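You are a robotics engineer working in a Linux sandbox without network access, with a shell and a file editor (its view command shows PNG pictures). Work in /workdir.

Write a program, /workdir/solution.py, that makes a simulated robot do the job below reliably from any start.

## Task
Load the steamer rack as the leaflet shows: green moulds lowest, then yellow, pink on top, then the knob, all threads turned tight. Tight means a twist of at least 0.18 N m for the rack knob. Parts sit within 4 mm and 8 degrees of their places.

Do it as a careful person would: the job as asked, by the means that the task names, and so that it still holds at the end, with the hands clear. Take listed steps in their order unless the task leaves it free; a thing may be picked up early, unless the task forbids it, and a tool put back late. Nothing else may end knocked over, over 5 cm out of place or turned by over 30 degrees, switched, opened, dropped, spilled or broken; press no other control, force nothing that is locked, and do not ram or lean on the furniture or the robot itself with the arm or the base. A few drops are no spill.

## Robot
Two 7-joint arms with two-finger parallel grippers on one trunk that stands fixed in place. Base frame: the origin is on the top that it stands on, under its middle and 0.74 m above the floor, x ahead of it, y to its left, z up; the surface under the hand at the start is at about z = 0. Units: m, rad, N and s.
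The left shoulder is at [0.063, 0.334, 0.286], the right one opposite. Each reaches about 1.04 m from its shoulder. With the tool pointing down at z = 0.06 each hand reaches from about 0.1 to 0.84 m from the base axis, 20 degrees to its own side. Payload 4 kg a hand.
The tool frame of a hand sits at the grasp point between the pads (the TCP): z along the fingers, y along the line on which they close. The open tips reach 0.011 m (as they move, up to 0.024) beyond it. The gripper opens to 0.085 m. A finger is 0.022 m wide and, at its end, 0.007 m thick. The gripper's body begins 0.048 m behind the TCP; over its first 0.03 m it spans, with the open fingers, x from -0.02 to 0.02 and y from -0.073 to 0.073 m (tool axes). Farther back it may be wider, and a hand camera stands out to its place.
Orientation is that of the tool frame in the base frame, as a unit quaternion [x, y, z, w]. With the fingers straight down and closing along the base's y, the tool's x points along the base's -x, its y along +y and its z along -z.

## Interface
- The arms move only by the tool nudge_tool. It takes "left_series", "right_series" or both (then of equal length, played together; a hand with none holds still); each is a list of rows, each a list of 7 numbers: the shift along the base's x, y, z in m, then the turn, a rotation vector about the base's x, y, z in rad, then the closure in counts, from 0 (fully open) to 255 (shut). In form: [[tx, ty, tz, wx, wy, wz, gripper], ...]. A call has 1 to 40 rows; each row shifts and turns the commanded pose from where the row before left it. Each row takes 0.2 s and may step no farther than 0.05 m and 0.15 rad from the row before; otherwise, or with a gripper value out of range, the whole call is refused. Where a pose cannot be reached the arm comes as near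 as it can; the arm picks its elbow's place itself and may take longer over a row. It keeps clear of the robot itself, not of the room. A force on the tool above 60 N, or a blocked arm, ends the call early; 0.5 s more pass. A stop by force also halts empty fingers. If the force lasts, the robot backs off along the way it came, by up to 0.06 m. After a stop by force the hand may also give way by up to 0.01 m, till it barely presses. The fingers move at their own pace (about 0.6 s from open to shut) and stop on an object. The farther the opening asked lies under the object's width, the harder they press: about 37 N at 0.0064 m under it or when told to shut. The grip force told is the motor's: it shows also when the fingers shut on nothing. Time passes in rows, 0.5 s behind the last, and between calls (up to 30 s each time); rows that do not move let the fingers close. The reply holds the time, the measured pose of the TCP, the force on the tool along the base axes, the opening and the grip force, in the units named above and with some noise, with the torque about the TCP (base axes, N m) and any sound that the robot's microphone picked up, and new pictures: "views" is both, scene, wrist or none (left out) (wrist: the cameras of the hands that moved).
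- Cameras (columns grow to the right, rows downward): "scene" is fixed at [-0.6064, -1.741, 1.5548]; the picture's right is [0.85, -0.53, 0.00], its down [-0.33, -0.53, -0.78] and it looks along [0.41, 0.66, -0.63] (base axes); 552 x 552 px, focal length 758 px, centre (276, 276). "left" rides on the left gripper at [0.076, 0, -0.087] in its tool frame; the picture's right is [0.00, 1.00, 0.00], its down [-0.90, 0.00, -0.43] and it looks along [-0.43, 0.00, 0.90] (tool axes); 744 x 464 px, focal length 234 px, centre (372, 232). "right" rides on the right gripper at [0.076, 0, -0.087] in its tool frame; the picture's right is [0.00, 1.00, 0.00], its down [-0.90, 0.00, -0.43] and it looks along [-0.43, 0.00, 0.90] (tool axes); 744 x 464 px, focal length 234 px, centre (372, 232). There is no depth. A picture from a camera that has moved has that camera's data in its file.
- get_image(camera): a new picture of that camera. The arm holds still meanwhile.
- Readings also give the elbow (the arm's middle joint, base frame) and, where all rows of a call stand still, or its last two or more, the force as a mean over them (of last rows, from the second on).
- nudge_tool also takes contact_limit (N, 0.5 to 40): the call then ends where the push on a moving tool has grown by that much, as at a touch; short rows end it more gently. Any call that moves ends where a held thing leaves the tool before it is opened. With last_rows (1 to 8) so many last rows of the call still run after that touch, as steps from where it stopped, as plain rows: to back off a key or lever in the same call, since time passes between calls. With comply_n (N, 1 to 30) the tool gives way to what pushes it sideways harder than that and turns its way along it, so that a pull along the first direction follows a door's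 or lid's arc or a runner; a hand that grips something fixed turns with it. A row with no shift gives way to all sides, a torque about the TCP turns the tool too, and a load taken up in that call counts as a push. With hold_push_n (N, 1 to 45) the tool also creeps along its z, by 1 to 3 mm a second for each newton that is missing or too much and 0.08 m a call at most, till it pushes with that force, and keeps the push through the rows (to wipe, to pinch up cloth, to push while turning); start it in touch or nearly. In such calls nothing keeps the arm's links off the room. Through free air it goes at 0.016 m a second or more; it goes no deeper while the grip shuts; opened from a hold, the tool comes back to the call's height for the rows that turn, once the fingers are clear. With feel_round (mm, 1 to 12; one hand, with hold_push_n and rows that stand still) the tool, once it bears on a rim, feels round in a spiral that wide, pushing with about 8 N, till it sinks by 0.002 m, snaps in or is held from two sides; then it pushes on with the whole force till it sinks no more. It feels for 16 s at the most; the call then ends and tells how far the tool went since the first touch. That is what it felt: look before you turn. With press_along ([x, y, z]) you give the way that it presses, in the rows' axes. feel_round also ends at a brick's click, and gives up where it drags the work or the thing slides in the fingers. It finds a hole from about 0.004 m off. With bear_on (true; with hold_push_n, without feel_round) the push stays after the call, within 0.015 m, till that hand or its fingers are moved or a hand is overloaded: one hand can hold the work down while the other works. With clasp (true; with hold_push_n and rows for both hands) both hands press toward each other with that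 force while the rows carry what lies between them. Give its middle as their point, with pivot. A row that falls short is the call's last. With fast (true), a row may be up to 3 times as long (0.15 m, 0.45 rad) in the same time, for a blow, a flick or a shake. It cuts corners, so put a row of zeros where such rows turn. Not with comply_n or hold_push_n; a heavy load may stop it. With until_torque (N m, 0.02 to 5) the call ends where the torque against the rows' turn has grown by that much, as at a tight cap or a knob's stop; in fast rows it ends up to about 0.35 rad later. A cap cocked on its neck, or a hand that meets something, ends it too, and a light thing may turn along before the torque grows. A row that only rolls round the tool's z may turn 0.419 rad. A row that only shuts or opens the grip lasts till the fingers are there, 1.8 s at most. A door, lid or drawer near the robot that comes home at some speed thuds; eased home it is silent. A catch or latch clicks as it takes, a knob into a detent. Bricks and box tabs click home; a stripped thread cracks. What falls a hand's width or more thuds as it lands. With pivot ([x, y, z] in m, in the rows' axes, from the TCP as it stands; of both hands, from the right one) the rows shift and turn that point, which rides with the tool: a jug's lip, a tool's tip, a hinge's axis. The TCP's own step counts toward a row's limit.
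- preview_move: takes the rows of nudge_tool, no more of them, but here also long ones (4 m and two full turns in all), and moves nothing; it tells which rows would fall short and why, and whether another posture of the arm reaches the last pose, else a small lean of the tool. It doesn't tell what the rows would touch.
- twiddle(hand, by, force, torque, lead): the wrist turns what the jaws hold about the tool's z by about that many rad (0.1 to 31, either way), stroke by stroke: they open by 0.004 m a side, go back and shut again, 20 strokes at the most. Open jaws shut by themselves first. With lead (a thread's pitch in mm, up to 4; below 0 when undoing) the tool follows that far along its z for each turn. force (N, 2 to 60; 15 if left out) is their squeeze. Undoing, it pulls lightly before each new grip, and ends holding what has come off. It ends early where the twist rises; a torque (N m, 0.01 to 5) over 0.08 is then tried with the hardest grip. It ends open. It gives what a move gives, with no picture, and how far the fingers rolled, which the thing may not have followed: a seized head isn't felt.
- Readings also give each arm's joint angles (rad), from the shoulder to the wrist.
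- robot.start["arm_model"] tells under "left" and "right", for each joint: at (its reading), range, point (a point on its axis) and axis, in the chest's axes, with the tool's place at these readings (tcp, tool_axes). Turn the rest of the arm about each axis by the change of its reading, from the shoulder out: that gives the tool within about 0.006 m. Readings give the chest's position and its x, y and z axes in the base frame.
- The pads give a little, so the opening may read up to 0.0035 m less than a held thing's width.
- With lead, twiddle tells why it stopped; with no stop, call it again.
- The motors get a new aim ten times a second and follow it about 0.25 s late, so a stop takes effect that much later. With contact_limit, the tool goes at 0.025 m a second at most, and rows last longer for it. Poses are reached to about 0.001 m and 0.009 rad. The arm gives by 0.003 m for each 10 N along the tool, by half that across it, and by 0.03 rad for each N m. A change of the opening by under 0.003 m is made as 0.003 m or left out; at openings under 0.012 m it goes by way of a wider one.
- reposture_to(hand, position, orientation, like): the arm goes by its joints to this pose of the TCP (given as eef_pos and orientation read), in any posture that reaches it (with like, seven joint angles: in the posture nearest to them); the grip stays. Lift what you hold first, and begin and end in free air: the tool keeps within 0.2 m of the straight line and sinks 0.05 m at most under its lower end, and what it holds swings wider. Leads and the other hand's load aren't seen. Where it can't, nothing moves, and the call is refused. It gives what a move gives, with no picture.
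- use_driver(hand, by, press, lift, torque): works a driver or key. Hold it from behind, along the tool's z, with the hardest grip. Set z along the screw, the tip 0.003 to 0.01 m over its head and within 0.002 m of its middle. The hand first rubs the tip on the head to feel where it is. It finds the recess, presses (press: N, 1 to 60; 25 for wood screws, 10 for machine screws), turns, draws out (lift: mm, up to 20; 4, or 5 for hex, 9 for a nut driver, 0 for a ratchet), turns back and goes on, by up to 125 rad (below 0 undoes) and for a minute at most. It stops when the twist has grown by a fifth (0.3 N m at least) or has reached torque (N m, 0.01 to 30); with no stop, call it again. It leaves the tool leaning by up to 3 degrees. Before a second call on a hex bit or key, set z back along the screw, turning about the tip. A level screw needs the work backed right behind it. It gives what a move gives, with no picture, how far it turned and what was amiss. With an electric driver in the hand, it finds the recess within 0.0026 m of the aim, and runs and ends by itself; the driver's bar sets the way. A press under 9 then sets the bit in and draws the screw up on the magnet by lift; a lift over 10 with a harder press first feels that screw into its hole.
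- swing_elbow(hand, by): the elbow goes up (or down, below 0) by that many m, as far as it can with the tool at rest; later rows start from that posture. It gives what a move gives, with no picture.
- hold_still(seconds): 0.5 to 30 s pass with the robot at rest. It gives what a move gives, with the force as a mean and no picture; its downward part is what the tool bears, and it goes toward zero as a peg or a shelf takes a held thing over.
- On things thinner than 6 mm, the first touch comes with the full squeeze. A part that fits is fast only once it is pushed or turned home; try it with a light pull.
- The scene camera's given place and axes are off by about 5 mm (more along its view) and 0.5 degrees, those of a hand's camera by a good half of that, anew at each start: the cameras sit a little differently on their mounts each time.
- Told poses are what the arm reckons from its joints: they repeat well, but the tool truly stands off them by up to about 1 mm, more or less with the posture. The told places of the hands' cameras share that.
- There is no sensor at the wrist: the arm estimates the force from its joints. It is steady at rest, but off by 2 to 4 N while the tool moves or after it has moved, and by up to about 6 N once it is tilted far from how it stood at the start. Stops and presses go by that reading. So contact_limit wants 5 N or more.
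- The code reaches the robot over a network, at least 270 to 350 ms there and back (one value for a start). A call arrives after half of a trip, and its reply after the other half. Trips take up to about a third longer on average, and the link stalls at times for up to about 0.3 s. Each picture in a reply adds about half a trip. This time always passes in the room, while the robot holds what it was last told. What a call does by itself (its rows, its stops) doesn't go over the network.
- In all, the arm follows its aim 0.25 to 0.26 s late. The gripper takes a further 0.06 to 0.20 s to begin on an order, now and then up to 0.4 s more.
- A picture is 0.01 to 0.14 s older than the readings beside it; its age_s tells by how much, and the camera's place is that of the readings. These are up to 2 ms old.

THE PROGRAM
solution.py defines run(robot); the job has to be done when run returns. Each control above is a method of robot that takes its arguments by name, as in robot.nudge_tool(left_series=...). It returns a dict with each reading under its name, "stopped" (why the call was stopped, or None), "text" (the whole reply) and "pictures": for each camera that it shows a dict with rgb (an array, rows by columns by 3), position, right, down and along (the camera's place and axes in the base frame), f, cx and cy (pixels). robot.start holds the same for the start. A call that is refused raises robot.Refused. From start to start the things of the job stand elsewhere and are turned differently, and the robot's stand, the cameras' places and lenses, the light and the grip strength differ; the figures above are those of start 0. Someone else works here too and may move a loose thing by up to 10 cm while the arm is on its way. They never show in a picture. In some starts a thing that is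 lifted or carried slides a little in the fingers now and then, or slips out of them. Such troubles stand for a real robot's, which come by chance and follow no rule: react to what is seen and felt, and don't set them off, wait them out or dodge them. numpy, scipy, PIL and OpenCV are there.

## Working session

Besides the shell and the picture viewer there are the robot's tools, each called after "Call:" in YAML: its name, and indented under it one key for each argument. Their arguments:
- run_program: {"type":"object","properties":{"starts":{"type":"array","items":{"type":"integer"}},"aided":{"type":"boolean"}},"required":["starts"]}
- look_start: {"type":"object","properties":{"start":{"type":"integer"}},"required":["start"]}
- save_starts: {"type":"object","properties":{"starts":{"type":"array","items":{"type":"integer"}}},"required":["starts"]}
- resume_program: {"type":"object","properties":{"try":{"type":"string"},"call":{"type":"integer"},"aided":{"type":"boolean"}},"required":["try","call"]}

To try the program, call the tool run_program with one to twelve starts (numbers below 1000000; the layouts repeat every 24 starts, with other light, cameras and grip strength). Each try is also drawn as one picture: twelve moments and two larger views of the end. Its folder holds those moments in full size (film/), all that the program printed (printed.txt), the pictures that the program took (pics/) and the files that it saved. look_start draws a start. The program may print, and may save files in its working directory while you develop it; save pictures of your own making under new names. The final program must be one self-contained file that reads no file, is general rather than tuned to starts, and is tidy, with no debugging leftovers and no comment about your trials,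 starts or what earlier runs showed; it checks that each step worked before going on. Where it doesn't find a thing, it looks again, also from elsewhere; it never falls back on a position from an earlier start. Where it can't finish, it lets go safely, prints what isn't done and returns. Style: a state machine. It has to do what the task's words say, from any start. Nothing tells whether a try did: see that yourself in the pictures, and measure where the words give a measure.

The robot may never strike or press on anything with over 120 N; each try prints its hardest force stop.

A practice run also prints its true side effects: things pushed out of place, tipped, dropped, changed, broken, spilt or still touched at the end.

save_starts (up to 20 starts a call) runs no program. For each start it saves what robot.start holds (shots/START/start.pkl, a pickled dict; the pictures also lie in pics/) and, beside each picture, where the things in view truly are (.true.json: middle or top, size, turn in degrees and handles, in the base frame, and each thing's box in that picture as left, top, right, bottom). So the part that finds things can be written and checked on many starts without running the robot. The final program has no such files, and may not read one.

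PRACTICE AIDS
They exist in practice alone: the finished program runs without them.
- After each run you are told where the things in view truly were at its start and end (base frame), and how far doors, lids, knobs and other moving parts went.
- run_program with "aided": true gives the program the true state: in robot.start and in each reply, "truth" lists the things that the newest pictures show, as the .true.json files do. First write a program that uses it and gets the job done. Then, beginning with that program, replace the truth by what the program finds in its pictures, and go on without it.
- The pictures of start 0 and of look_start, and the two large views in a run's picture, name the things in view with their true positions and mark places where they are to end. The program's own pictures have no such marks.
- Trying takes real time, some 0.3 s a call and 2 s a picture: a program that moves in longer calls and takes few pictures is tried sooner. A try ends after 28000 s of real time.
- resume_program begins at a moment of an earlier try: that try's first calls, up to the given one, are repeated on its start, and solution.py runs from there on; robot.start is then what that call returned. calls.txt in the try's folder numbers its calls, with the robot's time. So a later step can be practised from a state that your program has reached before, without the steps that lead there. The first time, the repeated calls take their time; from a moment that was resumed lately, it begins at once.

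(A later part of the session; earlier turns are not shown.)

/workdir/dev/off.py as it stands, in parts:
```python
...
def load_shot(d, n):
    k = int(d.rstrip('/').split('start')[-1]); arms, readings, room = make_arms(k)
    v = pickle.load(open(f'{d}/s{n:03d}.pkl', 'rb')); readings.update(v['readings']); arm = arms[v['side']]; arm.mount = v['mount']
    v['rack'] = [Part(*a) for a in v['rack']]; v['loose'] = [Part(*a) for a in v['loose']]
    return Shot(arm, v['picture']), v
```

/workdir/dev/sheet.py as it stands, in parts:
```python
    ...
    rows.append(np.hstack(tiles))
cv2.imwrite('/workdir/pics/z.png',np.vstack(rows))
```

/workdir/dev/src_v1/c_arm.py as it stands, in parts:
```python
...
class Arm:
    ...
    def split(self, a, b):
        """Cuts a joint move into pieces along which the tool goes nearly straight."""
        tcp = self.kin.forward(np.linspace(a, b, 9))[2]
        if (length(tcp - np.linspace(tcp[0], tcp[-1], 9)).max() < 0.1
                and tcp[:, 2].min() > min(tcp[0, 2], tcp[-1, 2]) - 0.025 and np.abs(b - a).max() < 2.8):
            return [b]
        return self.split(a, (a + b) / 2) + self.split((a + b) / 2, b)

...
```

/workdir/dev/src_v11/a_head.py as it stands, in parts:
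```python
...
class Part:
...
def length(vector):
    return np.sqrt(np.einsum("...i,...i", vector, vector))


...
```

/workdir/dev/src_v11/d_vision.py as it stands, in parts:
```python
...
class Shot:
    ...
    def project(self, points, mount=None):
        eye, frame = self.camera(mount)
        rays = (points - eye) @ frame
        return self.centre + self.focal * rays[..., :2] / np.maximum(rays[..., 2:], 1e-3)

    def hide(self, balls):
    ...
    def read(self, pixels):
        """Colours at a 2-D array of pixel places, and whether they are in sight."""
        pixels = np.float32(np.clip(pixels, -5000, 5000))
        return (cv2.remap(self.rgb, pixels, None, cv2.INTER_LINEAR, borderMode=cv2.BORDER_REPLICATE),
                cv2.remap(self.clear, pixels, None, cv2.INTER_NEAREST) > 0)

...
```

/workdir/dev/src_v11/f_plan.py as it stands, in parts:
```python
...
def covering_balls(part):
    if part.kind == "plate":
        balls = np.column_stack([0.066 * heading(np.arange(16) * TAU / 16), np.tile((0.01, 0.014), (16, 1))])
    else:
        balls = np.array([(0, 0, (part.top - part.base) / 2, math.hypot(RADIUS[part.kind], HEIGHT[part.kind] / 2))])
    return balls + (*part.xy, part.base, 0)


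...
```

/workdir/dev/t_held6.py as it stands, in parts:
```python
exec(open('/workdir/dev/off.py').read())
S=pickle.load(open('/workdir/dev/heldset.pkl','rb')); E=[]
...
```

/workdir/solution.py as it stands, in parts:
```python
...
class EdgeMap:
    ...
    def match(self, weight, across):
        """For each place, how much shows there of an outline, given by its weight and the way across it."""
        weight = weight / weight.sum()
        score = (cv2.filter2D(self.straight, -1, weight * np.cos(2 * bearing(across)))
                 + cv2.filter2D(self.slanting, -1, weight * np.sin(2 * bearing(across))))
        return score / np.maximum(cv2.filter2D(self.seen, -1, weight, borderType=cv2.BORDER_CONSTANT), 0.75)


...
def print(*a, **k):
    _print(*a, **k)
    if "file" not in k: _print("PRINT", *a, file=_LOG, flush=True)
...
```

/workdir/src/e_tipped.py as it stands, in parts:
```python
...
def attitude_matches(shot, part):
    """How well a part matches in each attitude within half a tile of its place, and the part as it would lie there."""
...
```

```bash
cd /workdir && cp dev/final_v1.py solution.py && cat > dev/t_drops.py <<'EOF'
import glob,re,sys,ast,numpy as np
for d in sorted(glob.glob(f'/workdir/runs/{sys.argv[1]}_*')):
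    print('#####',d[-12:]); state=''
    for l in open(d+'/log.txt'):
        if l.startswith('DROP'):
            m=re.match(r'DROP (.*) far (\S+) rack (\d+) foot \[(.*?)\] goal \[(.*?)\] (.*)',l); foot=np.array(m[4].split(),float)
            T=[(round(float(np.hypot(*(np.array(c[:2])-foot))),3),c,y,t) for n,c,y,t in ast.literal_eval(m[6])]
            print('DROP',m[1],m[2],'rack',m[3],[t for t in T if t[0]<.2])
        elif l.startswith('=='): state=l.split()[1]
        elif 'FALLEN' in l and ('None' not in l or state=='search_plate') or 'LOOSE' in l or l.startswith('!!') and 'purpose' not in l: print('    ',state,l.strip()[:150])
        elif 'shot s' in l and state=='search_plate': print('     plate shot',l.split()[2])
        elif l.startswith('  plan') and float(l.split()[-1])>8: print('    ',l.strip()[:140])
EOF
python dev/t_drops.py 045 | cut -c1-230
```

```text
##### 045_start227
DROP green mould 0.036 rack 1 [(0.167, [0.431, -0.235, 0.017], 14.0, 180)]
     plate shot s012
     search_plate FALLEN green mould None
     search FALLEN green mould (array([ 0.4234, -0.2284]), 0.002, 0, 0)
     approach LOOSE green mould [ 0.309  -0.3895] 0 0 -> (array([ 0.3086, -0.3898]), 0, 0)
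     approach LOOSE green mould [ 0.3863 -0.4675] 0 0 -> (array([ 0.3863, -0.4681]), 0, 0)
     approach LOOSE green mould [ 0.4234 -0.2284] 0 0 -> (array([ 0.43 , -0.235]), 180, 0)
     approach !!  approach Trouble('the green mould lies otherwise than it seemed')
     approach LOOSE green mould [ 0.43  -0.235] 180 0 -> None
     approach !!  approach Trouble('the green mould is not where it was')
     search FALLEN green mould (array([ 0.4314, -0.235 ]), 0.002, 180, 0)
     approach LOOSE green mould [ 0.4314 -0.235 ] 180 0 -> (array([ 0.4308, -0.235 ]), 180, 0)
     search FALLEN green mould (array([0.2976, 0.0556]), 0.002, 0, 0)
     approach LOOSE green mould [0.2972 0.0548] 0 0 -> (array([0.296 , 0.0544]), 0, 0)
DROP spacer 0.032 rack 4 [(0.051, [0.312, -0.113, 0.048], -170.0, 90)]
     plate shot s032
     search_plate FALLEN spacer None
     search FALLEN spacer (array([ 0.2813, -0.1521]), 0.002, 0, 0)
     search FALLEN spacer (array([ 0.3761, -0.5857]), 0.002, 90, -135)
     approach LOOSE spacer [0.3928 0.3327] 0 0 -> (array([0.3924, 0.3329]), 0, 0)
DROP spacer 0.026 rack 4 [(0.036, [0.3, -0.123, 0.047], -39.0, 90), (0.067, [0.325, -0.101, 0.048], 29.0, 90)]
     plate shot s043
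     search_plate FALLEN spacer (array([ 0.3239, -0.1003]), 0.037000000000000005, 90, -60)
     approach LOOSE spacer [ 0.3239 -0.1003] 90 -60 -> (array([ 0.3247, -0.0995]), 90, -60)
     grasp !!  grasp Trouble('the fingers met something on their way down to the spacer')
     plate shot s045
     search_plate FALLEN spacer (array([ 0.3251, -0.1008]), 0.037000000000000005, 90, -60)
     approach LOOSE spacer [ 0.3251 -0.1008] 90 -60 -> (array([ 0.3251, -0.1018]), 90, -60)
     grasp !!  grasp Trouble('the fingers met something on their way down to the spacer')
     plate shot s047
     search_plate FALLEN spacer (array([ 0.3247, -0.1019]), 0.037000000000000005, 90, -60)
     approach LOOSE spacer [ 0.3247 -0.1019] 90 -60 -> (array([ 0.3257, -0.1019]), 90, -60)
     grasp !!  grasp Trouble('the fingers met something on their way down to the spacer')
     plate shot s049
     search_plate FALLEN spacer (array([ 0.326 , -0.1023]), 0.037000000000000005, 90, -60)
     approach LOOSE spacer [ 0.326  -0.1023] 90 -60 -> (array([ 0.326 , -0.1023]), 90, -60)
     grasp !!  grasp Trouble('the fingers met something on their way down to the spacer')
     plate shot s051
     search_plate FALLEN spacer (array([ 0.3257, -0.102 ]), 0.037000000000000005, 90, -60)
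     approach LOOSE spacer [ 0.3257 -0.102 ] 90 -60 -> (array([ 0.3266, -0.102 ]), 90, -60)
     grasp !!  grasp Trouble('the fingers met something on their way down to the spacer')
     plate shot s053
     search_plate FALLEN spacer (array([ 0.3268, -0.1036]), 0.037000000000000005, 90, -60)
##### 045_start228
DROP yellow mould 0.021 rack 7 [(0.048, [0.334, 0.023, 0.08], -176.0, 4), (0.059, [0.3, 0.064, 0.097], -72.0, 4)]
     plate shot s032
     search_plate FALLEN yellow mould None
     search FALLEN yellow mould (array([0.2922, 0.1902]), 0.002, 62, -180)
     approach LOOSE yellow mould [ 0.4489 -0.2373] 0 0 -> (array([ 0.4491, -0.2376]), 0, 0)
     approach LOOSE yellow mould [0.2922 0.1902] 62 -180 -> (array([0.2937, 0.1895]), 62, -180)
     search FALLEN yellow mould (array([0.1742, 0.1907]), 0.002, 90, -180)
     approach LOOSE yellow mould [0.1742 0.1907] 90 -180 -> (array([0.172 , 0.1907]), 90, -180)
     approach LOOSE yellow mould [0.1282 0.1512] 0 0 -> (array([0.1285, 0.1511]), 0, 0)
DROP yellow mould 0.053 rack 8 [(0.048, [0.337, 0.006, 0.081], -149.0, 2), (0.144, [0.349, 0.136, 0.044], 5.0, 111), (0.045, [0.267, 0.044, 0.083], -40.0, 2)]
     plate shot s042
     search_plate FALLEN yellow mould None
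     search FALLEN yellow mould (array([0.4636, 0.2072]), 0.002, 90, -15)
     choose !!  choose Trouble('no way was found to bring a yellow mould to the rack')
     search FALLEN yellow mould (array([0.464, 0.204]), 0.002, 62, -45)
     choose !!  choose Trouble('no way was found to bring a yellow mould to the rack')
     search FALLEN yellow mould (array([0.4642, 0.2047]), 0.002, 62, -45)
     choose !!  choose Trouble('no way was found to bring a yellow mould to the rack')
     search FALLEN yellow mould (array([0.4648, 0.2039]), 0.002, 62, -45)
     choose !!  choose Trouble('no way was found to bring a yellow mould to the rack')
     search FALLEN yellow mould (array([0.4642, 0.204 ]), 0.002, 62, -45)
     choose !!  choose Trouble('no way was found to bring a yellow mould to the rack')
     search FALLEN yellow mould (array([0.4637, 0.2045]), 0.002, 62, -45)
     choose !!  choose Trouble('no way was found to bring a yellow mould to the rack')
     search FALLEN yellow mould (array([0.4642, 0.2039]), 0.002, 62, -45)
     choose !!  choose Trouble('no way was found to bring a yellow mould to the rack')
     search FALLEN yellow mould (array([0.4637, 0.2042]), 0.002, 62, -45)
     choose !!  choose Trouble('no way was found to bring a yellow mould to the rack')
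##### 045_start229
DROP green mould 0.015 rack 1 [(0.116, [0.514, -0.061, 0.017], -103.0, 180)]
     plate shot s011
     search_plate FALLEN green mould None
     approach LOOSE green mould [ 0.358  -0.2411] 0 0 -> (array([ 0.3585, -0.2411]), 0, 0)
DROP green mould 0.059 rack 1 [(0.108, [0.453, -0.097, 0.023], -80.0, 31), (0.116, [0.514, -0.061, 0.017], -103.0, 180)]
     plate shot s014
     search_plate FALLEN green mould None
     approach LOOSE green mould [ 0.436  -0.3193] 0 0 -> (array([ 0.4368, -0.3193]), 0, 0)
DROP green mould 0.021 rack 1 [(0.11, [0.453, -0.098, 0.023], -80.0, 31), (0.116, [0.514, -0.061, 0.017], -103.0, 180), (0.065, [0.476, -0.025, 0.05], -49.0, 4)]
     plate shot s017
     search_plate FALLEN green mould None
     approach LOOSE green mould [ 0.4538 -0.095 ] 0 0 -> (array([ 0.4537, -0.0955]), 0, 0)
     choose !!  choose Trouble('no way was found to bring a green mould to the rack')
     search FALLEN green mould (array([ 0.4771, -0.0277]), 0.002, 0, 0)
     search FALLEN green mould (array([ 0.354 , -0.1948]), 0.002, 0, 0)
     choose !!  choose Trouble('no way was found to bring a green mould to the rack')
     search FALLEN green mould (array([ 0.4767, -0.0281]), 0.002, 0, 0)
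     search FALLEN green mould (array([ 0.353 , -0.1949]), 0.002, 0, 0)
##### 045_start232
DROP green mould 0.014 rack 1 [(0.06, [0.356, -0.238, 0.05], -60.0, 4)]
     plate shot s012
     search_plate FALLEN green mould (array([ 0.3572, -0.2394]), 0.037000000000000005, 0, 0)
     approach LOOSE green mould [ 0.3572 -0.2394] 0 0 -> (array([ 0.3564, -0.2385]), 0, 0)
     approach LOOSE green mould [ 0.3677 -0.4345] 0 0 -> (array([ 0.3679, -0.4342]), 0, 0)
DROP green mould 0.042 rack 2 [(0.167, [0.468, -0.238, 0.017], -49.0, 0), (0.044, [0.348, -0.21, 0.036], -59.0, 0)]
     plate shot s017
     search_plate FALLEN green mould None
     approach LOOSE green mould [ 0.4692 -0.2393] 0 0 -> (array([ 0.4696, -0.2389]), 0, 0)
DROP green mould 0.036 rack 2 [(0.132, [0.392, -0.106, 0.026], -43.0, 158), (0.046, [0.344, -0.228, 0.036], -74.0, 1)]
     plate shot s020
     search_plate FALLEN green mould None
     approach LOOSE green mould [ 0.3926 -0.108 ] 0 0 -> (array([ 0.3934, -0.1051]), 180, 0)
     approach !!  approach Trouble('the green mould lies otherwise than it seemed')
     approach LOOSE green mould [ 0.4471 -0.5112] 0 0 -> (array([ 0.4472, -0.5112]), 0, 0)
     approach LOOSE green mould [ 0.3934 -0.1051] 180 0 -> None
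     approach !!  approach Trouble('the green mould is not where it was')
     plate shot s027
     search_plate FALLEN green mould None
     search FALLEN green mould (array([ 0.397 , -0.0996]), 0.002, 180, 0)
     approach LOOSE green mould [ 0.397  -0.0996] 180 0 -> None
     approach !!  approach Trouble('the green mould is not where it was')
     plate shot s030
     search_plate FALLEN green mould None
     approach LOOSE green mould [ 0.3924 -0.1077] 0 0 -> (array([ 0.3924, -0.1049]), 180, 0)
     approach !!  approach Trouble('the green mould lies otherwise than it seemed')
     approach LOOSE green mould [ 0.3924 -0.1049] 180 0 -> None
     approach !!  approach Trouble('the green mould is not where it was')
     plate shot s035
     search_plate FALLEN green mould None
     search FALLEN green mould (array([ 0.3883, -0.1112]), 0.002, 0, 0)
     approach LOOSE green mould [ 0.3926 -0.1076] 0 0 -> (array([ 0.3928, -0.1039]), 0, 0)
     grasp !!  grasp Trouble('the green mould is not in the fingers')
     plate shot s038
     search_plate FALLEN green mould None
     approach LOOSE green mould [ 0.3927 -0.1091] 0 0 -> (array([ 0.3934, -0.1063]), 180, 0)
     approach !!  approach Trouble('the green mould lies otherwise than it seemed')
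     approach LOOSE green mould [ 0.3934 -0.1063] 180 0 -> None
     approach !!  approach Trouble('the green mould is not where it was')
     plate shot s042
     search_plate FALLEN green mould None
     search FALLEN green mould (array([ 0.3889, -0.1128]), 0.002, 0, 0)
     approach LOOSE green mould [ 0.3923 -0.1092] 0 0 -> (array([ 0.3937, -0.1059]), 0, 0)
     grasp !!  grasp Trouble('the green mould is not in the fingers')
     plate shot s045
     search_plate FALLEN green mould None
     search FALLEN green mould (array([ 0.3886, -0.1148]), 0.002, 0, 0)
     approach LOOSE green mould [ 0.3886 -0.1148] 0 0 -> (array([ 0.3919, -0.1074]), 0, 0)
     grasp !!  grasp Trouble('the green mould is not in the fingers')
##### 045_start234
DROP green mould 0.055 rack 3 [(0.044, [0.291, -0.013, 0.037], -93.0, 7), (0.046, [0.347, 0.042, 0.037], -70.0, 4), (0.075, [0.356, -0.024, 0.049], -36.0, 10)]
     plate shot s018
     search_plate FALLEN green mould None
     search FALLEN green mould (array([ 0.38  , -0.0489]), 0.002, 62, -45)
     approach LOOSE green mould [ 0.38   -0.0489] 62 -45 -> (array([ 0.3823, -0.0512]), 62, -45)
     approach LOOSE green mould [0.2961 0.194 ] 0 0 -> (array([0.2964, 0.1941]), 0, 0)
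DROP yellow mould 0.027 rack 6 [(0.183, [0.14, 0.111, 0.023], 70.0, 62), (0.196, [0.367, -0.157, 0.021], -89.0, 0)]
     plate shot s033
     search_plate FALLEN yellow mould None
     search FALLEN yellow mould (array([0.1327, 0.1136]), 0.002, 62, 150)
     approach LOOSE yellow mould [ 0.3672 -0.158 ] 0 0 -> (array([ 0.3672, -0.1581]), 0, 0)
DROP yellow mould 0.050 rack 6 [(0.184, [0.14, 0.111, 0.022], 70.0, 61), (0.067, [0.357, 0.069, 0.096], -46.0, 4)]
     plate shot s036
     search_plate FALLEN yellow mould (array([0.356 , 0.0683]), 0.083, 0, 0)
     approach LOOSE yellow mould [0.356  0.0683] 0 0 -> (array([0.3568, 0.0648]), 0, 0)
     approach LOOSE yellow mould [ 0.4464 -0.2348] 0 0 -> (array([ 0.4465, -0.2347]), 0, 0)
DROP yellow mould 0.043 rack 7 [(0.184, [0.14, 0.111, 0.022], 70.0, 61), (0.047, [0.277, 0.066, 0.08], -61.0, 3), (0.116, [0.408, -0.024, 0.017], 158.0, 180)]
     plate shot s042
     search_plate FALLEN yellow mould None
     search FALLEN yellow mould (array([ 0.4072, -0.0245]), 0.002, 180, 0)
     approach LOOSE yellow mould [0.1327 0.1136] 62 150 -> (array([0.1311, 0.1143]), 62, 150)
     approach LOOSE yellow mould [0.4428 0.2695] 0 0 -> (array([0.4422, 0.2691]), 0, 0)
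DROP yellow mould 0.022 rack 7 [(0.039, [0.286, -0.007, 0.095], 79.0, 63), (0.048, [0.277, 0.066, 0.082], -41.0, 1), (0.115, [0.408, -0.024, 0.017], 158.0, 180)]
     plate shot s047
     search_plate FALLEN yellow mould (array([ 0.2825, -0.0152]), 0.083, 62, -105)
     approach LOOSE yellow mould [ 0.2825 -0.0152] 62 -105 -> (array([ 0.28  , -0.0255]), 62, -105)
     approach !!  approach Trouble('the yellow mould lies otherwise than it seemed')
     approach LOOSE yellow mould [ 0.28   -0.0255] 62 -105 -> (array([ 0.28  , -0.0241]), 62, -105)
     approach LOOSE yellow mould [ 0.1741 -0.2532] 0 0 -> (array([ 0.1737, -0.2528]), 0, 0)
     approach LOOSE yellow mould [ 0.4072 -0.0245] 180 0 -> (array([ 0.4088, -0.024 ]), 180, 0)
     search FALLEN yellow mould (array([0.3097, 0.1986]), 0.002, 90, 15)
     approach LOOSE yellow mould [0.3097 0.1986] 90 15 -> (array([0.3001, 0.1961]), 90, 15)
     approach LOOSE yellow mould [0.2899 0.192 ] 0 0 -> (array([0.2901, 0.192 ]), 0, 0)
DROP yellow mould 0.029 rack 8 [(0.047, [0.334, 0.065, 0.082], -25.0, 0), (0.046, [0.258, 0.034, 0.083], 35.0, 2), (0.121, [0.278, -0.09, 0.022], 81.0, 61)]
     plate shot s060
     search_plate FALLEN yellow mould None
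     approach LOOSE yellow mould [ 0.2826 -0.0863] 0 0 -> (array([ 0.2862, -0.0871]), 62, 30)
     approach !!  approach Trouble('the yellow mould lies otherwise than it seemed')
     plan left yellow mould [ 0.2862 -0.0871] -> [0.1311 0.1143] az 210->0 tilt 30 cost 1.05 legs 5 cpu 8.6
     approach LOOSE yellow mould [ 0.2862 -0.0871] 62 30 -> (array([ 0.2862, -0.0879]), 62, 30)
     search FALLEN yellow mould (array([0.1302, 0.1141]), 0.002, 62, -180)
     approach LOOSE yellow mould [0.1302 0.1141] 62 -180 -> (array([0.1294, 0.1156]), 62, -180)
     approach LOOSE yellow mould [0.1316 0.1944] 0 0 -> (array([0.1316, 0.1947]), 0, 0)
DROP yellow mould 0.044 rack 8 [(0.046, [0.325, 0.07, 0.082], -21.0, 0), (0.047, [0.257, 0.029, 0.082], 30.0, 0), (0.101, [0.225, 0.091, 0.031], 21.0, 126)]
     plate shot s069
     search_plate FALLEN yellow mould None
     choose !!  choose Trouble('no way was found to bring a yellow mould to the rack')
     search FALLEN yellow mould (array([ 0.2868, -0.265 ]), 0.002, 0, 0)
     choose !!  choose Trouble('no way was found to bring a yellow mould to the rack')
     choose !!  choose Trouble('no way was found to bring a yellow mould to the rack')
     search FALLEN yellow mould (array([ 0.2862, -0.2639]), 0.002, 0, 0)
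     search FALLEN yellow mould (array([0.2287, 0.0998]), 0.002, 0, 0)
     choose !!  choose Trouble('no way was found to bring a yellow mould to the rack')
##### 045_start237
DROP green mould 0.030 rack 1 [(0.051, [0.333, -0.194, 0.051], -59.0, 4)]
     plate shot s011
     search_plate FALLEN green mould (array([ 0.3314, -0.1934]), 0.037000000000000005, 0, 0)
     approach LOOSE green mould [ 0.3314 -0.1934] 0 0 -> (array([ 0.3308, -0.1917]), 0, 0)
     approach LOOSE green mould [ 0.3077 -0.3885] 0 0 -> (array([ 0.3073, -0.3891]), 0, 0)
     approach LOOSE green mould [ 0.3855 -0.4664] 0 0 -> (array([ 0.3857, -0.4659]), 0, 0)
DROP green mould 0.034 rack 3 [(0.045, [0.276, -0.116, 0.036], 16.0, 0), (0.047, [0.344, -0.157, 0.036], -20.0, 0), (0.096, [0.328, -0.247, 0.033], -21.0, 66)]
     plate shot s019
     search_plate FALLEN green mould None
     search FALLEN green mould (array([ 0.331 , -0.2549]), 0.002, 62, -75)
     approach LOOSE green mould [ 0.331  -0.2549] 62 -75 -> (array([ 0.331 , -0.2473]), 62, -75)
     approach LOOSE green mould [0.2608 0.0529] 0 0 -> (array([0.2598, 0.0541]), 0, 0)
DROP green mould 0.035 rack 3 [(0.044, [0.265, -0.125, 0.037], 23.0, 2), (0.047, [0.343, -0.144, 0.035], -22.0, 1), (0.137, [0.206, -0.053, 0.025], 175.0, 59)]
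     plate shot s025
     search_plate FALLEN green mould None
     search FALLEN green mould (array([ 0.16  , -0.0548]), 0.002, 62, -135)
     approach LOOSE green mould [ 0.16   -0.0548] 62 -135 -> (array([ 0.1593, -0.0555]), 62, -135)
     carry !!  carry Trouble('the right elbow did not swing: it fell short')
     approach LOOSE green mould [ 0.1593 -0.0555] 62 -135 -> (array([ 0.1615, -0.0578]), 62, -135)
     approach LOOSE green mould [ 0.11   -0.0505] 0 0 -> (array([ 0.1105, -0.0505]), 0, 0)
DROP spacer 0.014 rack 4 [(0.023, [0.297, -0.132, 0.055], -67.0, 48)]
     plate shot s039
     search_plate FALLEN spacer None
     search FALLEN spacer (array([ 0.3754, -0.5845]), 0.002, 90, -135)
     approach LOOSE spacer [0.4725 0.3718] 0 0 -> (array([0.4723, 0.3716]), 0, 0)
DROP yellow mould 0.059 rack 6 [(0.095, [0.369, -0.218, 0.025], -80.0, 76), (0.158, [0.308, -0.312, 0.021], -90.0, 0)]
     plate shot s056
     search_plate FALLEN yellow mould None
##### 045_start239
DROP green mould 0.054 rack 1 [(0.046, [0.408, -0.069, 0.044], 109.0, 46)]
     plate shot s011
     search_plate FALLEN green mould (array([ 0.4056, -0.0683]), 0.037000000000000005, 180, 0)
     approach LOOSE green mould [ 0.4056 -0.0683] 180 0 -> (array([ 0.3941, -0.0712]), 0, 0)
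     approach !!  approach Trouble('the green mould lies otherwise than it seemed')
     approach LOOSE green mould [ 0.3941 -0.0712] 0 0 -> (array([ 0.3993, -0.0679]), 0, 0)
     grasp !!  grasp Trouble('the green mould is not in the fingers')
     plate shot s014
     search_plate FALLEN green mould (array([ 0.4089, -0.0635]), 0.037000000000000005, 0, 0)
     approach LOOSE green mould [ 0.3577 -0.2399] 0 0 -> (array([ 0.358 , -0.2399]), 0, 0)
DROP green mould 0.029 rack 2 [(0.054, [0.463, -0.065, 0.051], -91.0, 4), (0.048, [0.41, -0.069, 0.044], 116.0, 38)]
     plate shot s016
     search_plate FALLEN green mould (array([ 0.4619, -0.0657]), 0.037000000000000005, 0, 0)
     approach LOOSE green mould [ 0.4619 -0.0657] 0 0 -> (array([ 0.4617, -0.065 ]), 0, 0)
     approach LOOSE green mould [ 0.46   -0.3119] 0 0 -> (array([ 0.4602, -0.3116]), 0, 0)
     search FALLEN green mould (array([0.2863, 0.1896]), 0.002, 62, -165)
     approach LOOSE green mould [0.2863 0.1896] 62 -165 -> (array([0.2895, 0.1904]), 62, -165)
     approach LOOSE green mould [0.1776 0.1245] 0 0 -> (array([0.1779, 0.1248]), 0, 0)
DROP green mould 0.053 rack 3 [(0.049, [0.473, -0.023, 0.036], -59.0, 0), (0.128, [0.31, -0.083, 0.017], 152.0, 180), (0.046, [0.401, 0.016, 0.039], -90.0, 8)]
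     plate shot s030
     search_plate FALLEN green mould None
     search FALLEN green mould (array([ 0.3106, -0.0816]), 0.002, 180, 0)
     approach LOOSE green mould [ 0.3106 -0.0816] 180 0 -> (array([ 0.309 , -0.0816]), 180, 0)
     search FALLEN green mould (array([ 0.1727, -0.0773]), 0.002, 90, 150)
     approach LOOSE green mould [ 0.1727 -0.0773] 90 150 -> (array([ 0.1706, -0.0759]), 90, 150)
     approach LOOSE green mould [0.3015 0.1846] 0 0 -> (array([0.3014, 0.1845]), 0, 0)
DROP green mould 0.029 rack 3 [(0.047, [0.472, -0.027, 0.036], -42.0, 1), (0.047, [0.404, 0.017, 0.039], -92.0, 8)]
     plate shot s038
     search_plate FALLEN green mould None
##### 045_start240
     approach !!  approach Trouble('the plate is not where it was')
     seat !!  seat Trouble("the plate did not go down to its place: stopped in row 2 (left hand): the force on the tool changed by as much as was asked; the com
     seat !!  seat Trouble("the plate did not go down to its place: stopped in row 2 (left hand): the force on the tool changed by as much as was asked; the com
DROP yellow mould 0.056 rack 6 [(0.128, [0.344, -0.228, 0.017], 101.0, 180), (0.179, [0.308, -0.312, 0.021], -90.0, 0)]
     plate shot s040
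     search_plate FALLEN yellow mould None
     approach LOOSE yellow mould [ 0.3077 -0.3122] 0 0 -> (array([ 0.3081, -0.312 ]), 0, 0)
     approach LOOSE yellow mould [ 0.3355 -0.2221] 0 0 -> (array([ 0.3449, -0.2293]), 180, 0)
     approach !!  approach Trouble('the yellow mould lies otherwise than it seemed')
     approach LOOSE yellow mould [ 0.385  -0.3909] 0 0 -> (array([ 0.3859, -0.3917]), 0, 0)
DROP yellow mould 0.046 rack 7 []
     plate shot s047
     search_plate FALLEN yellow mould None
     approach LOOSE yellow mould [ 0.3676 -0.1721] 0 0 -> (array([ 0.376 , -0.1736]), 180, 0)
     approach !!  approach Trouble('the yellow mould lies otherwise than it seemed')
     plan right yellow mould [ 0.3449 -0.2293] -> [0.3716 0.065 ] az 90->165 tilt -30 cost 1.99 legs 10 cpu 12.0
     approach LOOSE yellow mould [ 0.3449 -0.2293] 180 0 -> None
     approach !!  approach Trouble('the yellow mould is not where it was')
     plate shot s051
     search_plate FALLEN yellow mould None
     search FALLEN yellow mould (array([ 0.3437, -0.2292]), 0.002, 180, 0)
     approach LOOSE yellow mould [ 0.3437 -0.2292] 180 0 -> (array([ 0.3444, -0.2277]), 180, 0)
     search FALLEN yellow mould (array([0.2301, 0.0713]), 0.002, 180, 0)
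     approach LOOSE yellow mould [ 0.376  -0.1736] 180 0 -> None
     approach !!  approach Trouble('the yellow mould is not where it was')
     plate shot s056
     search_plate FALLEN yellow mould None
     search FALLEN yellow mould (array([ 0.3764, -0.1741]), 0.002, 180, 0)
     approach LOOSE yellow mould [ 0.3764 -0.1741] 180 0 -> (array([ 0.3771, -0.1734]), 180, 0)
     search FALLEN yellow mould (array([0.3721, 0.0876]), 0.002, 180, 0)
     approach LOOSE yellow mould [0.2301 0.0713] 180 0 -> None
     approach !!  approach Trouble('the yellow mould is not where it was')
     search FALLEN yellow mould (array([0.2309, 0.0707]), 0.002, 180, 0)
     choose !!  choose Trouble('no way was found to bring a yellow mould to the rack')
     search FALLEN yellow mould (array([0.2326, 0.071 ]), 0.002, 0, 0)
     approach LOOSE yellow mould [0.2326 0.071 ] 0 0 -> (array([0.2326, 0.071 ]), 180, 0)
     approach !!  approach Trouble('the yellow mould lies otherwise than it seemed')
     approach LOOSE yellow mould [0.3652 0.0855] 0 0 -> (array([0.3725, 0.0862]), 180, 0)
     approach !!  approach Trouble('the yellow mould lies otherwise than it seemed')
```

```bash
cd /workdir && export OMP_NUM_THREADS=1 && cat > dev/t_loose.py <<'EOF'
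exec(open('/workdir/dev/off.py').read())
import re
cases=[]
for d in sorted(glob.glob('/workdir/runs/045_*')):
    n=None
    for l in open(d+'/log.txt'):
        if 'shot s' in l: n=int(l.split()[2][1:])
        m=re.match(r'\s+LOOSE (.*?) \[(.*?)\] (\d+) (-?\d+) -> (.*)',l)
        if m and (m[3]=='180' or '180, 0' in m[5]): cases.append((d,n,m[1],np.array(m[2].split(),float),int(m[3]),m[5]))
tiles=[]
for d,n,name,xy,tip,res in cases:
    shot,v=load_shot(d,n); part=Part('mould',xy,0.002,colour=name.split()[0],tip=math.radians(tip))
    s0,g=attitude_matches(shot,part)
    for p in v['rack']: shot.hide(covering_balls(p))
    s,g=attitude_matches(shot,part)
    t=[(t['centre'],t['tilt']) for t in v['truth'] if t['name'].endswith('mould') and length(np.array(t['centre'][:2])-xy)<.03]
    print(d[-3:],n,tip,res[-12:],'up %.2f down %.2f side %.2f | unhidden down %.2f'%(s[0],s[1],s[2:].max(),s0[1]),g[1].xy,t,'eye',shot.eye)
    c=shot.project(np.r_[xy,.02]); im=cv2.getRectSubPix(np.uint8(np.clip(shot.rgb*(.6+.4*shot.clear[...,None]),0,255)),(130,130),tuple(map(float,c)))
    im=cv2.resize(im[...,::-1],None,fx=2,fy=2); cv2.putText(im,f'{d[-3:]} {n} {s[1]:.2f}',(3,14),0,.5,(0,255,255),1); tiles.append(im)
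tiles+=[tiles[0]*0]*(-len(tiles)%6)
cv2.imwrite('/workdir/pics/z.png',np.vstack([np.hstack(tiles[i:i+6]) for i in range(0,len(tiles),6)]))
EOF
rm -f pics/z.png; time python dev/t_loose.py
```

```text
227 20 0 5]), 180, 0) up 0.47 down 0.66 side 0.40 | unhidden down 0.66 [ 0.43  -0.235] [([0.431, -0.235, 0.017], 180)] eye [ 0.425 -0.23   0.2  ]
227 21 180 None up 0.30 down 0.49 side 0.32 | unhidden down 0.49 [ 0.431 -0.234] [([0.431, -0.235, 0.017], 180)] eye [ 0.372 -0.133  0.148]
227 24 180  ]), 180, 0) up 0.48 down 0.56 side 0.37 | unhidden down 0.56 [ 0.431 -0.235] [([0.431, -0.235, 0.017], 180)] eye [ 0.351 -0.187  0.183]
232 22 0 1]), 180, 0) up 0.54 down 0.52 side 0.44 | unhidden down 0.52 [ 0.393 -0.105] [([0.392, -0.106, 0.026], 158)] eye [ 0.391 -0.11   0.203]
232 26 180 None up 0.39 down 0.48 side 0.42 | unhidden down 0.48 [ 0.388 -0.099] [([0.392, -0.106, 0.026], 158)] eye [ 0.454 -0.207  0.152]
232 29 180 None up 0.22 down 0.24 side 0.31 | unhidden down 0.24 [ 0.394 -0.1  ] [([0.392, -0.106, 0.026], 158)] eye [ 0.399 -0.218  0.15 ]
232 33 0 9]), 180, 0) up 0.52 down 0.51 side 0.44 | unhidden down 0.51 [ 0.392 -0.105] [([0.392, -0.106, 0.026], 158)] eye [ 0.393 -0.108  0.192]
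232 34 180 None up 0.36 down 0.27 side 0.34 | unhidden down 0.27 [ 0.389 -0.11 ] [([0.392, -0.106, 0.026], 158)] eye [ 0.476 -0.021  0.152]
232 40 0 3]), 180, 0) up 0.54 down 0.51 side 0.44 | unhidden down 0.51 [ 0.393 -0.106] [([0.392, -0.107, 0.025], 159)] eye [ 0.391 -0.111  0.192]
232 41 180 None up 0.37 down 0.36 side 0.34 | unhidden down 0.36 [ 0.393 -0.113] [([0.392, -0.107, 0.025], 159)] eye [0.393 0.011 0.152]
234 55 180  ]), 180, 0) up 0.26 down 0.70 side 0.30 | unhidden down 0.70 [ 0.409 -0.024] [([0.408, -0.024, 0.017], 180)] eye [0.518 0.006 0.149]
239 12 180 712]), 0, 0) up 0.45 down 0.43 side 0.62 | unhidden down 0.50 [ 0.426 -0.054] [([0.408, -0.069, 0.044], 46)] eye [ 0.289 -0.097  0.232]
239 32 180 6]), 180, 0) up 0.38 down 0.55 side 0.36 | unhidden down 0.55 [ 0.309 -0.082] [([0.31, -0.083, 0.017], 180)] eye [0.228 0.005 0.149]
240 45 0 3]), 180, 0) up 0.36 down 0.74 side 0.42 | unhidden down 0.74 [ 0.345 -0.229] [([0.344, -0.228, 0.017], 180)] eye [ 0.337 -0.221  0.199]
240 49 0 6]), 180, 0) up 0.35 down 0.61 side 0.27 | unhidden down 0.61 [ 0.376 -0.174] [] eye [ 0.368 -0.171  0.209]
240 50 180 None up 0.29 down 0.47 side 0.29 | unhidden down 0.47 [ 0.344 -0.23 ] [] eye [ 0.344 -0.344  0.151]
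240 53 180 7]), 180, 0) up 0.55 down 0.62 side 0.43 | unhidden down 0.62 [ 0.344 -0.228] [] eye [ 0.325 -0.155  0.195]
240 55 180 None up 0.26 down 0.52 side 0.27 | unhidden down 0.52 [ 0.377 -0.175] [([0.376, -0.173, 0.017], 180)] eye [ 0.405 -0.286  0.15 ]
240 58 180 4]), 180, 0) up 0.37 down 0.65 side 0.47 | unhidden down 0.65 [ 0.377 -0.173] [([0.376, -0.173, 0.017], 180)] eye [ 0.443 -0.137  0.195]
240 60 180 None up 0.27 down 0.48 side 0.31 | unhidden down 0.48 [0.233 0.069] [([0.232, 0.071, 0.021], 180)] eye [0.201 0.183 0.149]
240 65 0  ]), 180, 0) up 0.34 down 0.76 side 0.40 | unhidden down 0.76 [0.233 0.071] [([0.232, 0.071, 0.021], 180)] eye [0.234 0.071 0.197]
240 66 0 2]), 180, 0) up 0.39 down 0.65 side 0.37 | unhidden down 0.65 [0.373 0.086] [([0.372, 0.087, 0.021], 180)] eye [0.367 0.086 0.2  ]
real	0m58.314s
user	0m51.429s
sys	0m0.299s
```

View /workdir/pics/z.png

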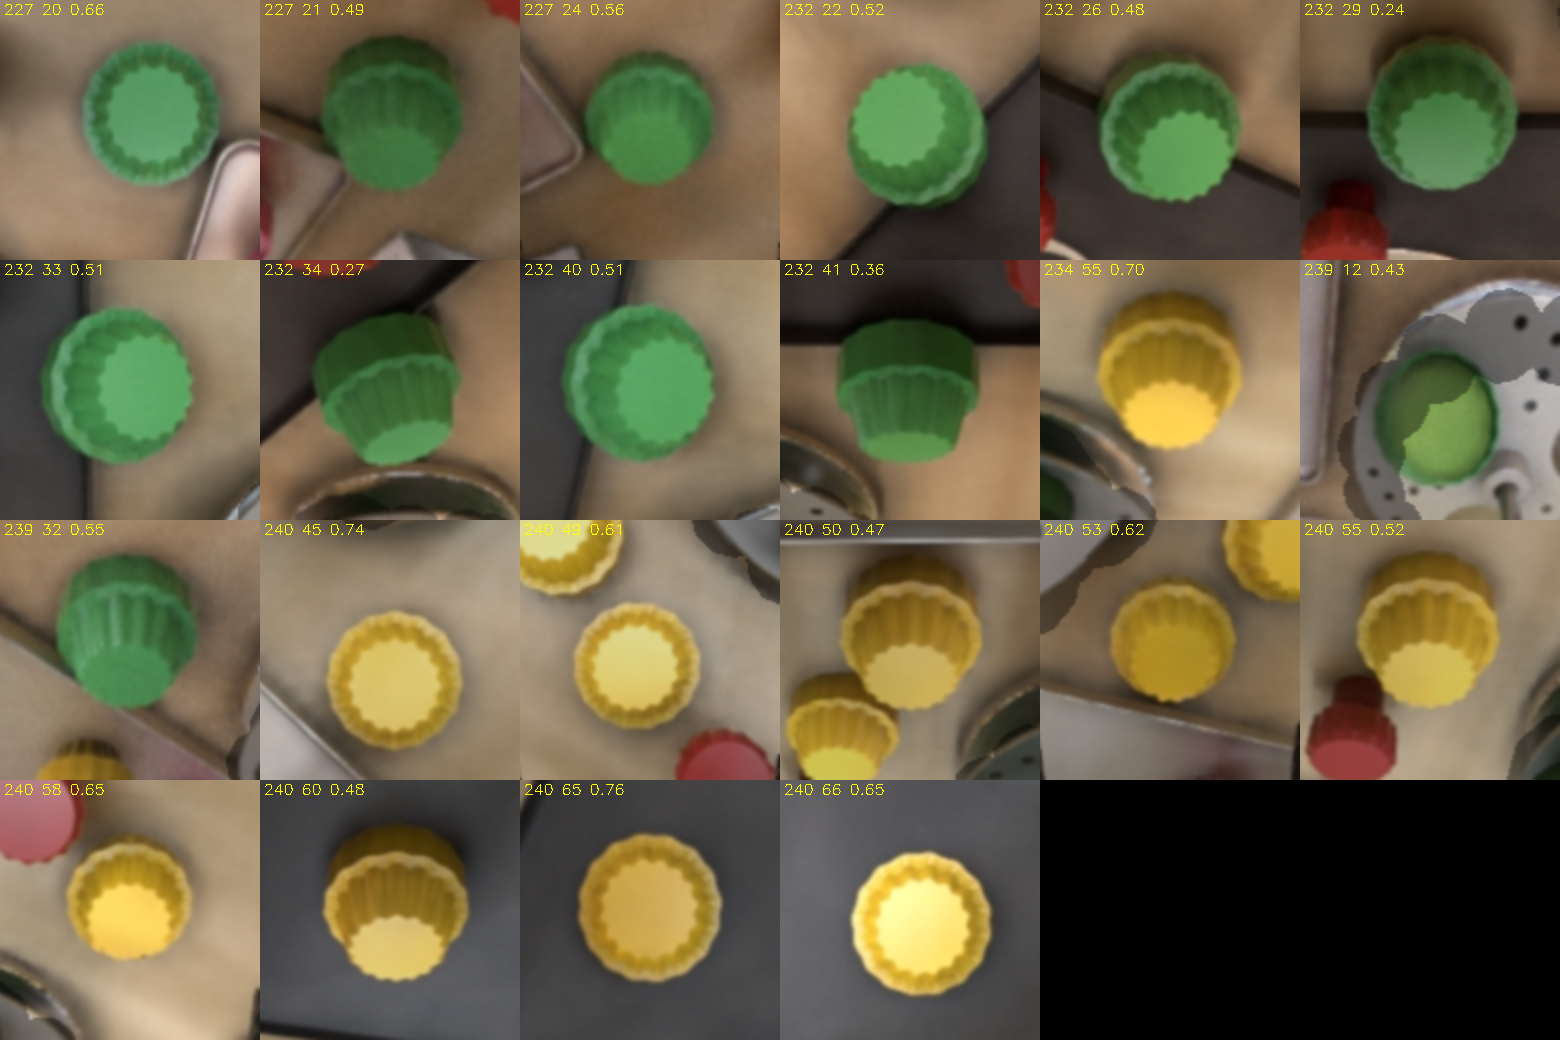

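```bash
cd /workdir && md5sum solution.py dev/final_v1.py && wc -l src/*.py && diff -r src dev/src_v11 | head -300
```

```text
b2b789e5fbbe2614a950144b59f6463d  solution.py
b2b789e5fbbe2614a950144b59f6463d  dev/final_v1.py
   136 src/a_head.py
   219 src/b_kin.py
   474 src/c_arm.py
   167 src/d_vision.py
   179 src/e_fit.py
    81 src/e_tipped.py
   210 src/f_plan.py
   628 src/g_job.py
  2094 total
diff -r src/e_tipped.py dev/src_v11/e_tipped.py
47,48c47,48
<     z = part.base + RADIUS[part.kind]
<     edges, scores, guesses = EdgeMap(shot, part.xy, z, TILE / 2 + 2 * RADIUS[part.kind] + 0.01), [], attitudes(part)
---
>     z = RADIUS[part.kind]
>     edges, scores, guesses = EdgeMap(shot, part.xy, z, TILE / 2 + 2 * z + 0.01), [], attitudes(part)
75,76c75,76
< def find_fallen(shot, name, middle, reach, base):
<     """The part of this name, however it lies, if it is seen on a level round a place; or None."""
---
> def find_fallen(shot, name):
>     """The part of this name, however it lies, if it is seen anywhere below the camera; or None."""
79,80c79,81
<     guesses = [Part(kind, middle + offset, base, colour="".join(colour)) for offset in places[length(places) < reach]]
<     score, part = max((sight_fallen(shot, guess) for guess in guesses), key=lambda entry: entry[0])
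---
>     places = shot.eye[:2] + places[length(places) < 0.85 * shot.eye[2]]
>     score, part = max((sight_fallen(shot, Part(kind, xy, TRAY_FLOOR / 2, colour="".join(colour))) for xy in places),
>                       key=lambda entry: entry[0])
diff -r src/g_job.py dev/src_v11/g_job.py
48,51d47
< def shows_colour(shot, mould):
<     return mould.colour == colour_name(shot.colours(mould.xy, mould.top, (0.005, 0.011, 0.017)), share=0.5)
< 
< 
157c153
<             part = name != "plate" and find_fallen(shot, name, shot.eye[:2], 0.85 * shot.eye[2], TRAY_FLOOR / 2)
---
>             part = name != "plate" and find_fallen(shot, name)
163c159
<         """A loose part as a close look shows it; None if it is not there."""
---
>         """A part on the table as a close look shows it; None if it is not there."""
172c168
<         seen.base = part.base if part.racked else np.clip(seen.base, 0, TRAY_FLOOR)
---
>         seen.base = np.clip(seen.base, 0, TRAY_FLOOR)
243,259d238
<     def search_plate(self):
<         """Looks whether a part that is lost close to the rack has come to rest on the uppermost plate, or in a hole."""
<         arm, name, plate = self.transfer.arm, self.transfer.part.name, self.top_plate
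<         shot = self.look_from(arm.side, (*plate.xy, plate.top + 0.22), math.degrees(arm.pose[3]))
<         if self.sight_rack(shot):
<             filled = [goal for goal in self.goals() if goal.kind == "mould" and shows_colour(shot, goal)]
<             for part in self.rack[self.rack.index(plate) + 1:]:
<                 shot.hide_part(part)
<             shot.hide([(*plate.xy, z, HUB_RADIUS) for z in (plate.base, plate.top)])
<             part = find_fallen(shot, name, plate.xy, RADIUS["plate"], plate.base + SHEET)
<             if (part and length(part.xy - plate.xy) < RADIUS["plate"]
<                     and (part.tip or all(length(part.xy - mould.xy) > 0.015 for mould in filled))):
<                 self.loose.append(part)
<             else:
<                 self.rack += filled[:1]
<         return self.search
< 
317d295
<         named = [part for part in named if part.racked] or named       # one that lies on the plate is in the way
351c329
<         if part in self.rack:                        # it has just been measured with its plate
---
>         if part.racked:                              # it has just been measured with its plate
354c332
<         if not part.racked and self.notice(shot):
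---
>         if self.notice(shot):
407c385
<         return self.set_down if move.part.tip or (move.part.racked and not move.goal.racked) else self.align
---
>         return self.set_down if move.part.tip or move.part.racked else self.align
464a443,446
>     def shows_in_place(self, shot, part):
>         return self.sight_rack(shot) and (part.kind != "mould" or part.colour == colour_name(
>             shot.colours(part.xy, part.top, (0.005, 0.011, 0.017)), share=0.5))
> 
471,472c453
<             shot = arm.shot()
<             if self.sight_rack(shot) and (goal.kind != "mould" or shows_colour(shot, goal)):
---
>             if self.shows_in_place(arm.shot(), goal):
475d455
<         self.fallen[goal.name] = view_over(arm, goal)
581,582d560
<         if self.top_plate and self.transfer.part.kind != "plate" and self.transfer.part.name in self.missing():
<             return self.search_plate if length(self.transfer.arm.position[:2] - self.foot.xy) < STRAYING else self.search
586c564
<         """Whether a part has left the fingers when it was already over the rod."""
---
>         """Whether a part that has left the fingers is likely to have dropped into a place on the rack."""
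587a566,568
>         if part.kind == "mould":
>             move.goal = min(self.goals(), key=lambda goal: length(goal.xy - part.xy))
>             return length(part.xy - move.goal.xy) < 0.015
602,603c583
<         if not part.racked:
<             self.loose.append(part)
---
>         (self.rack if part.racked else self.loose).append(part)
```

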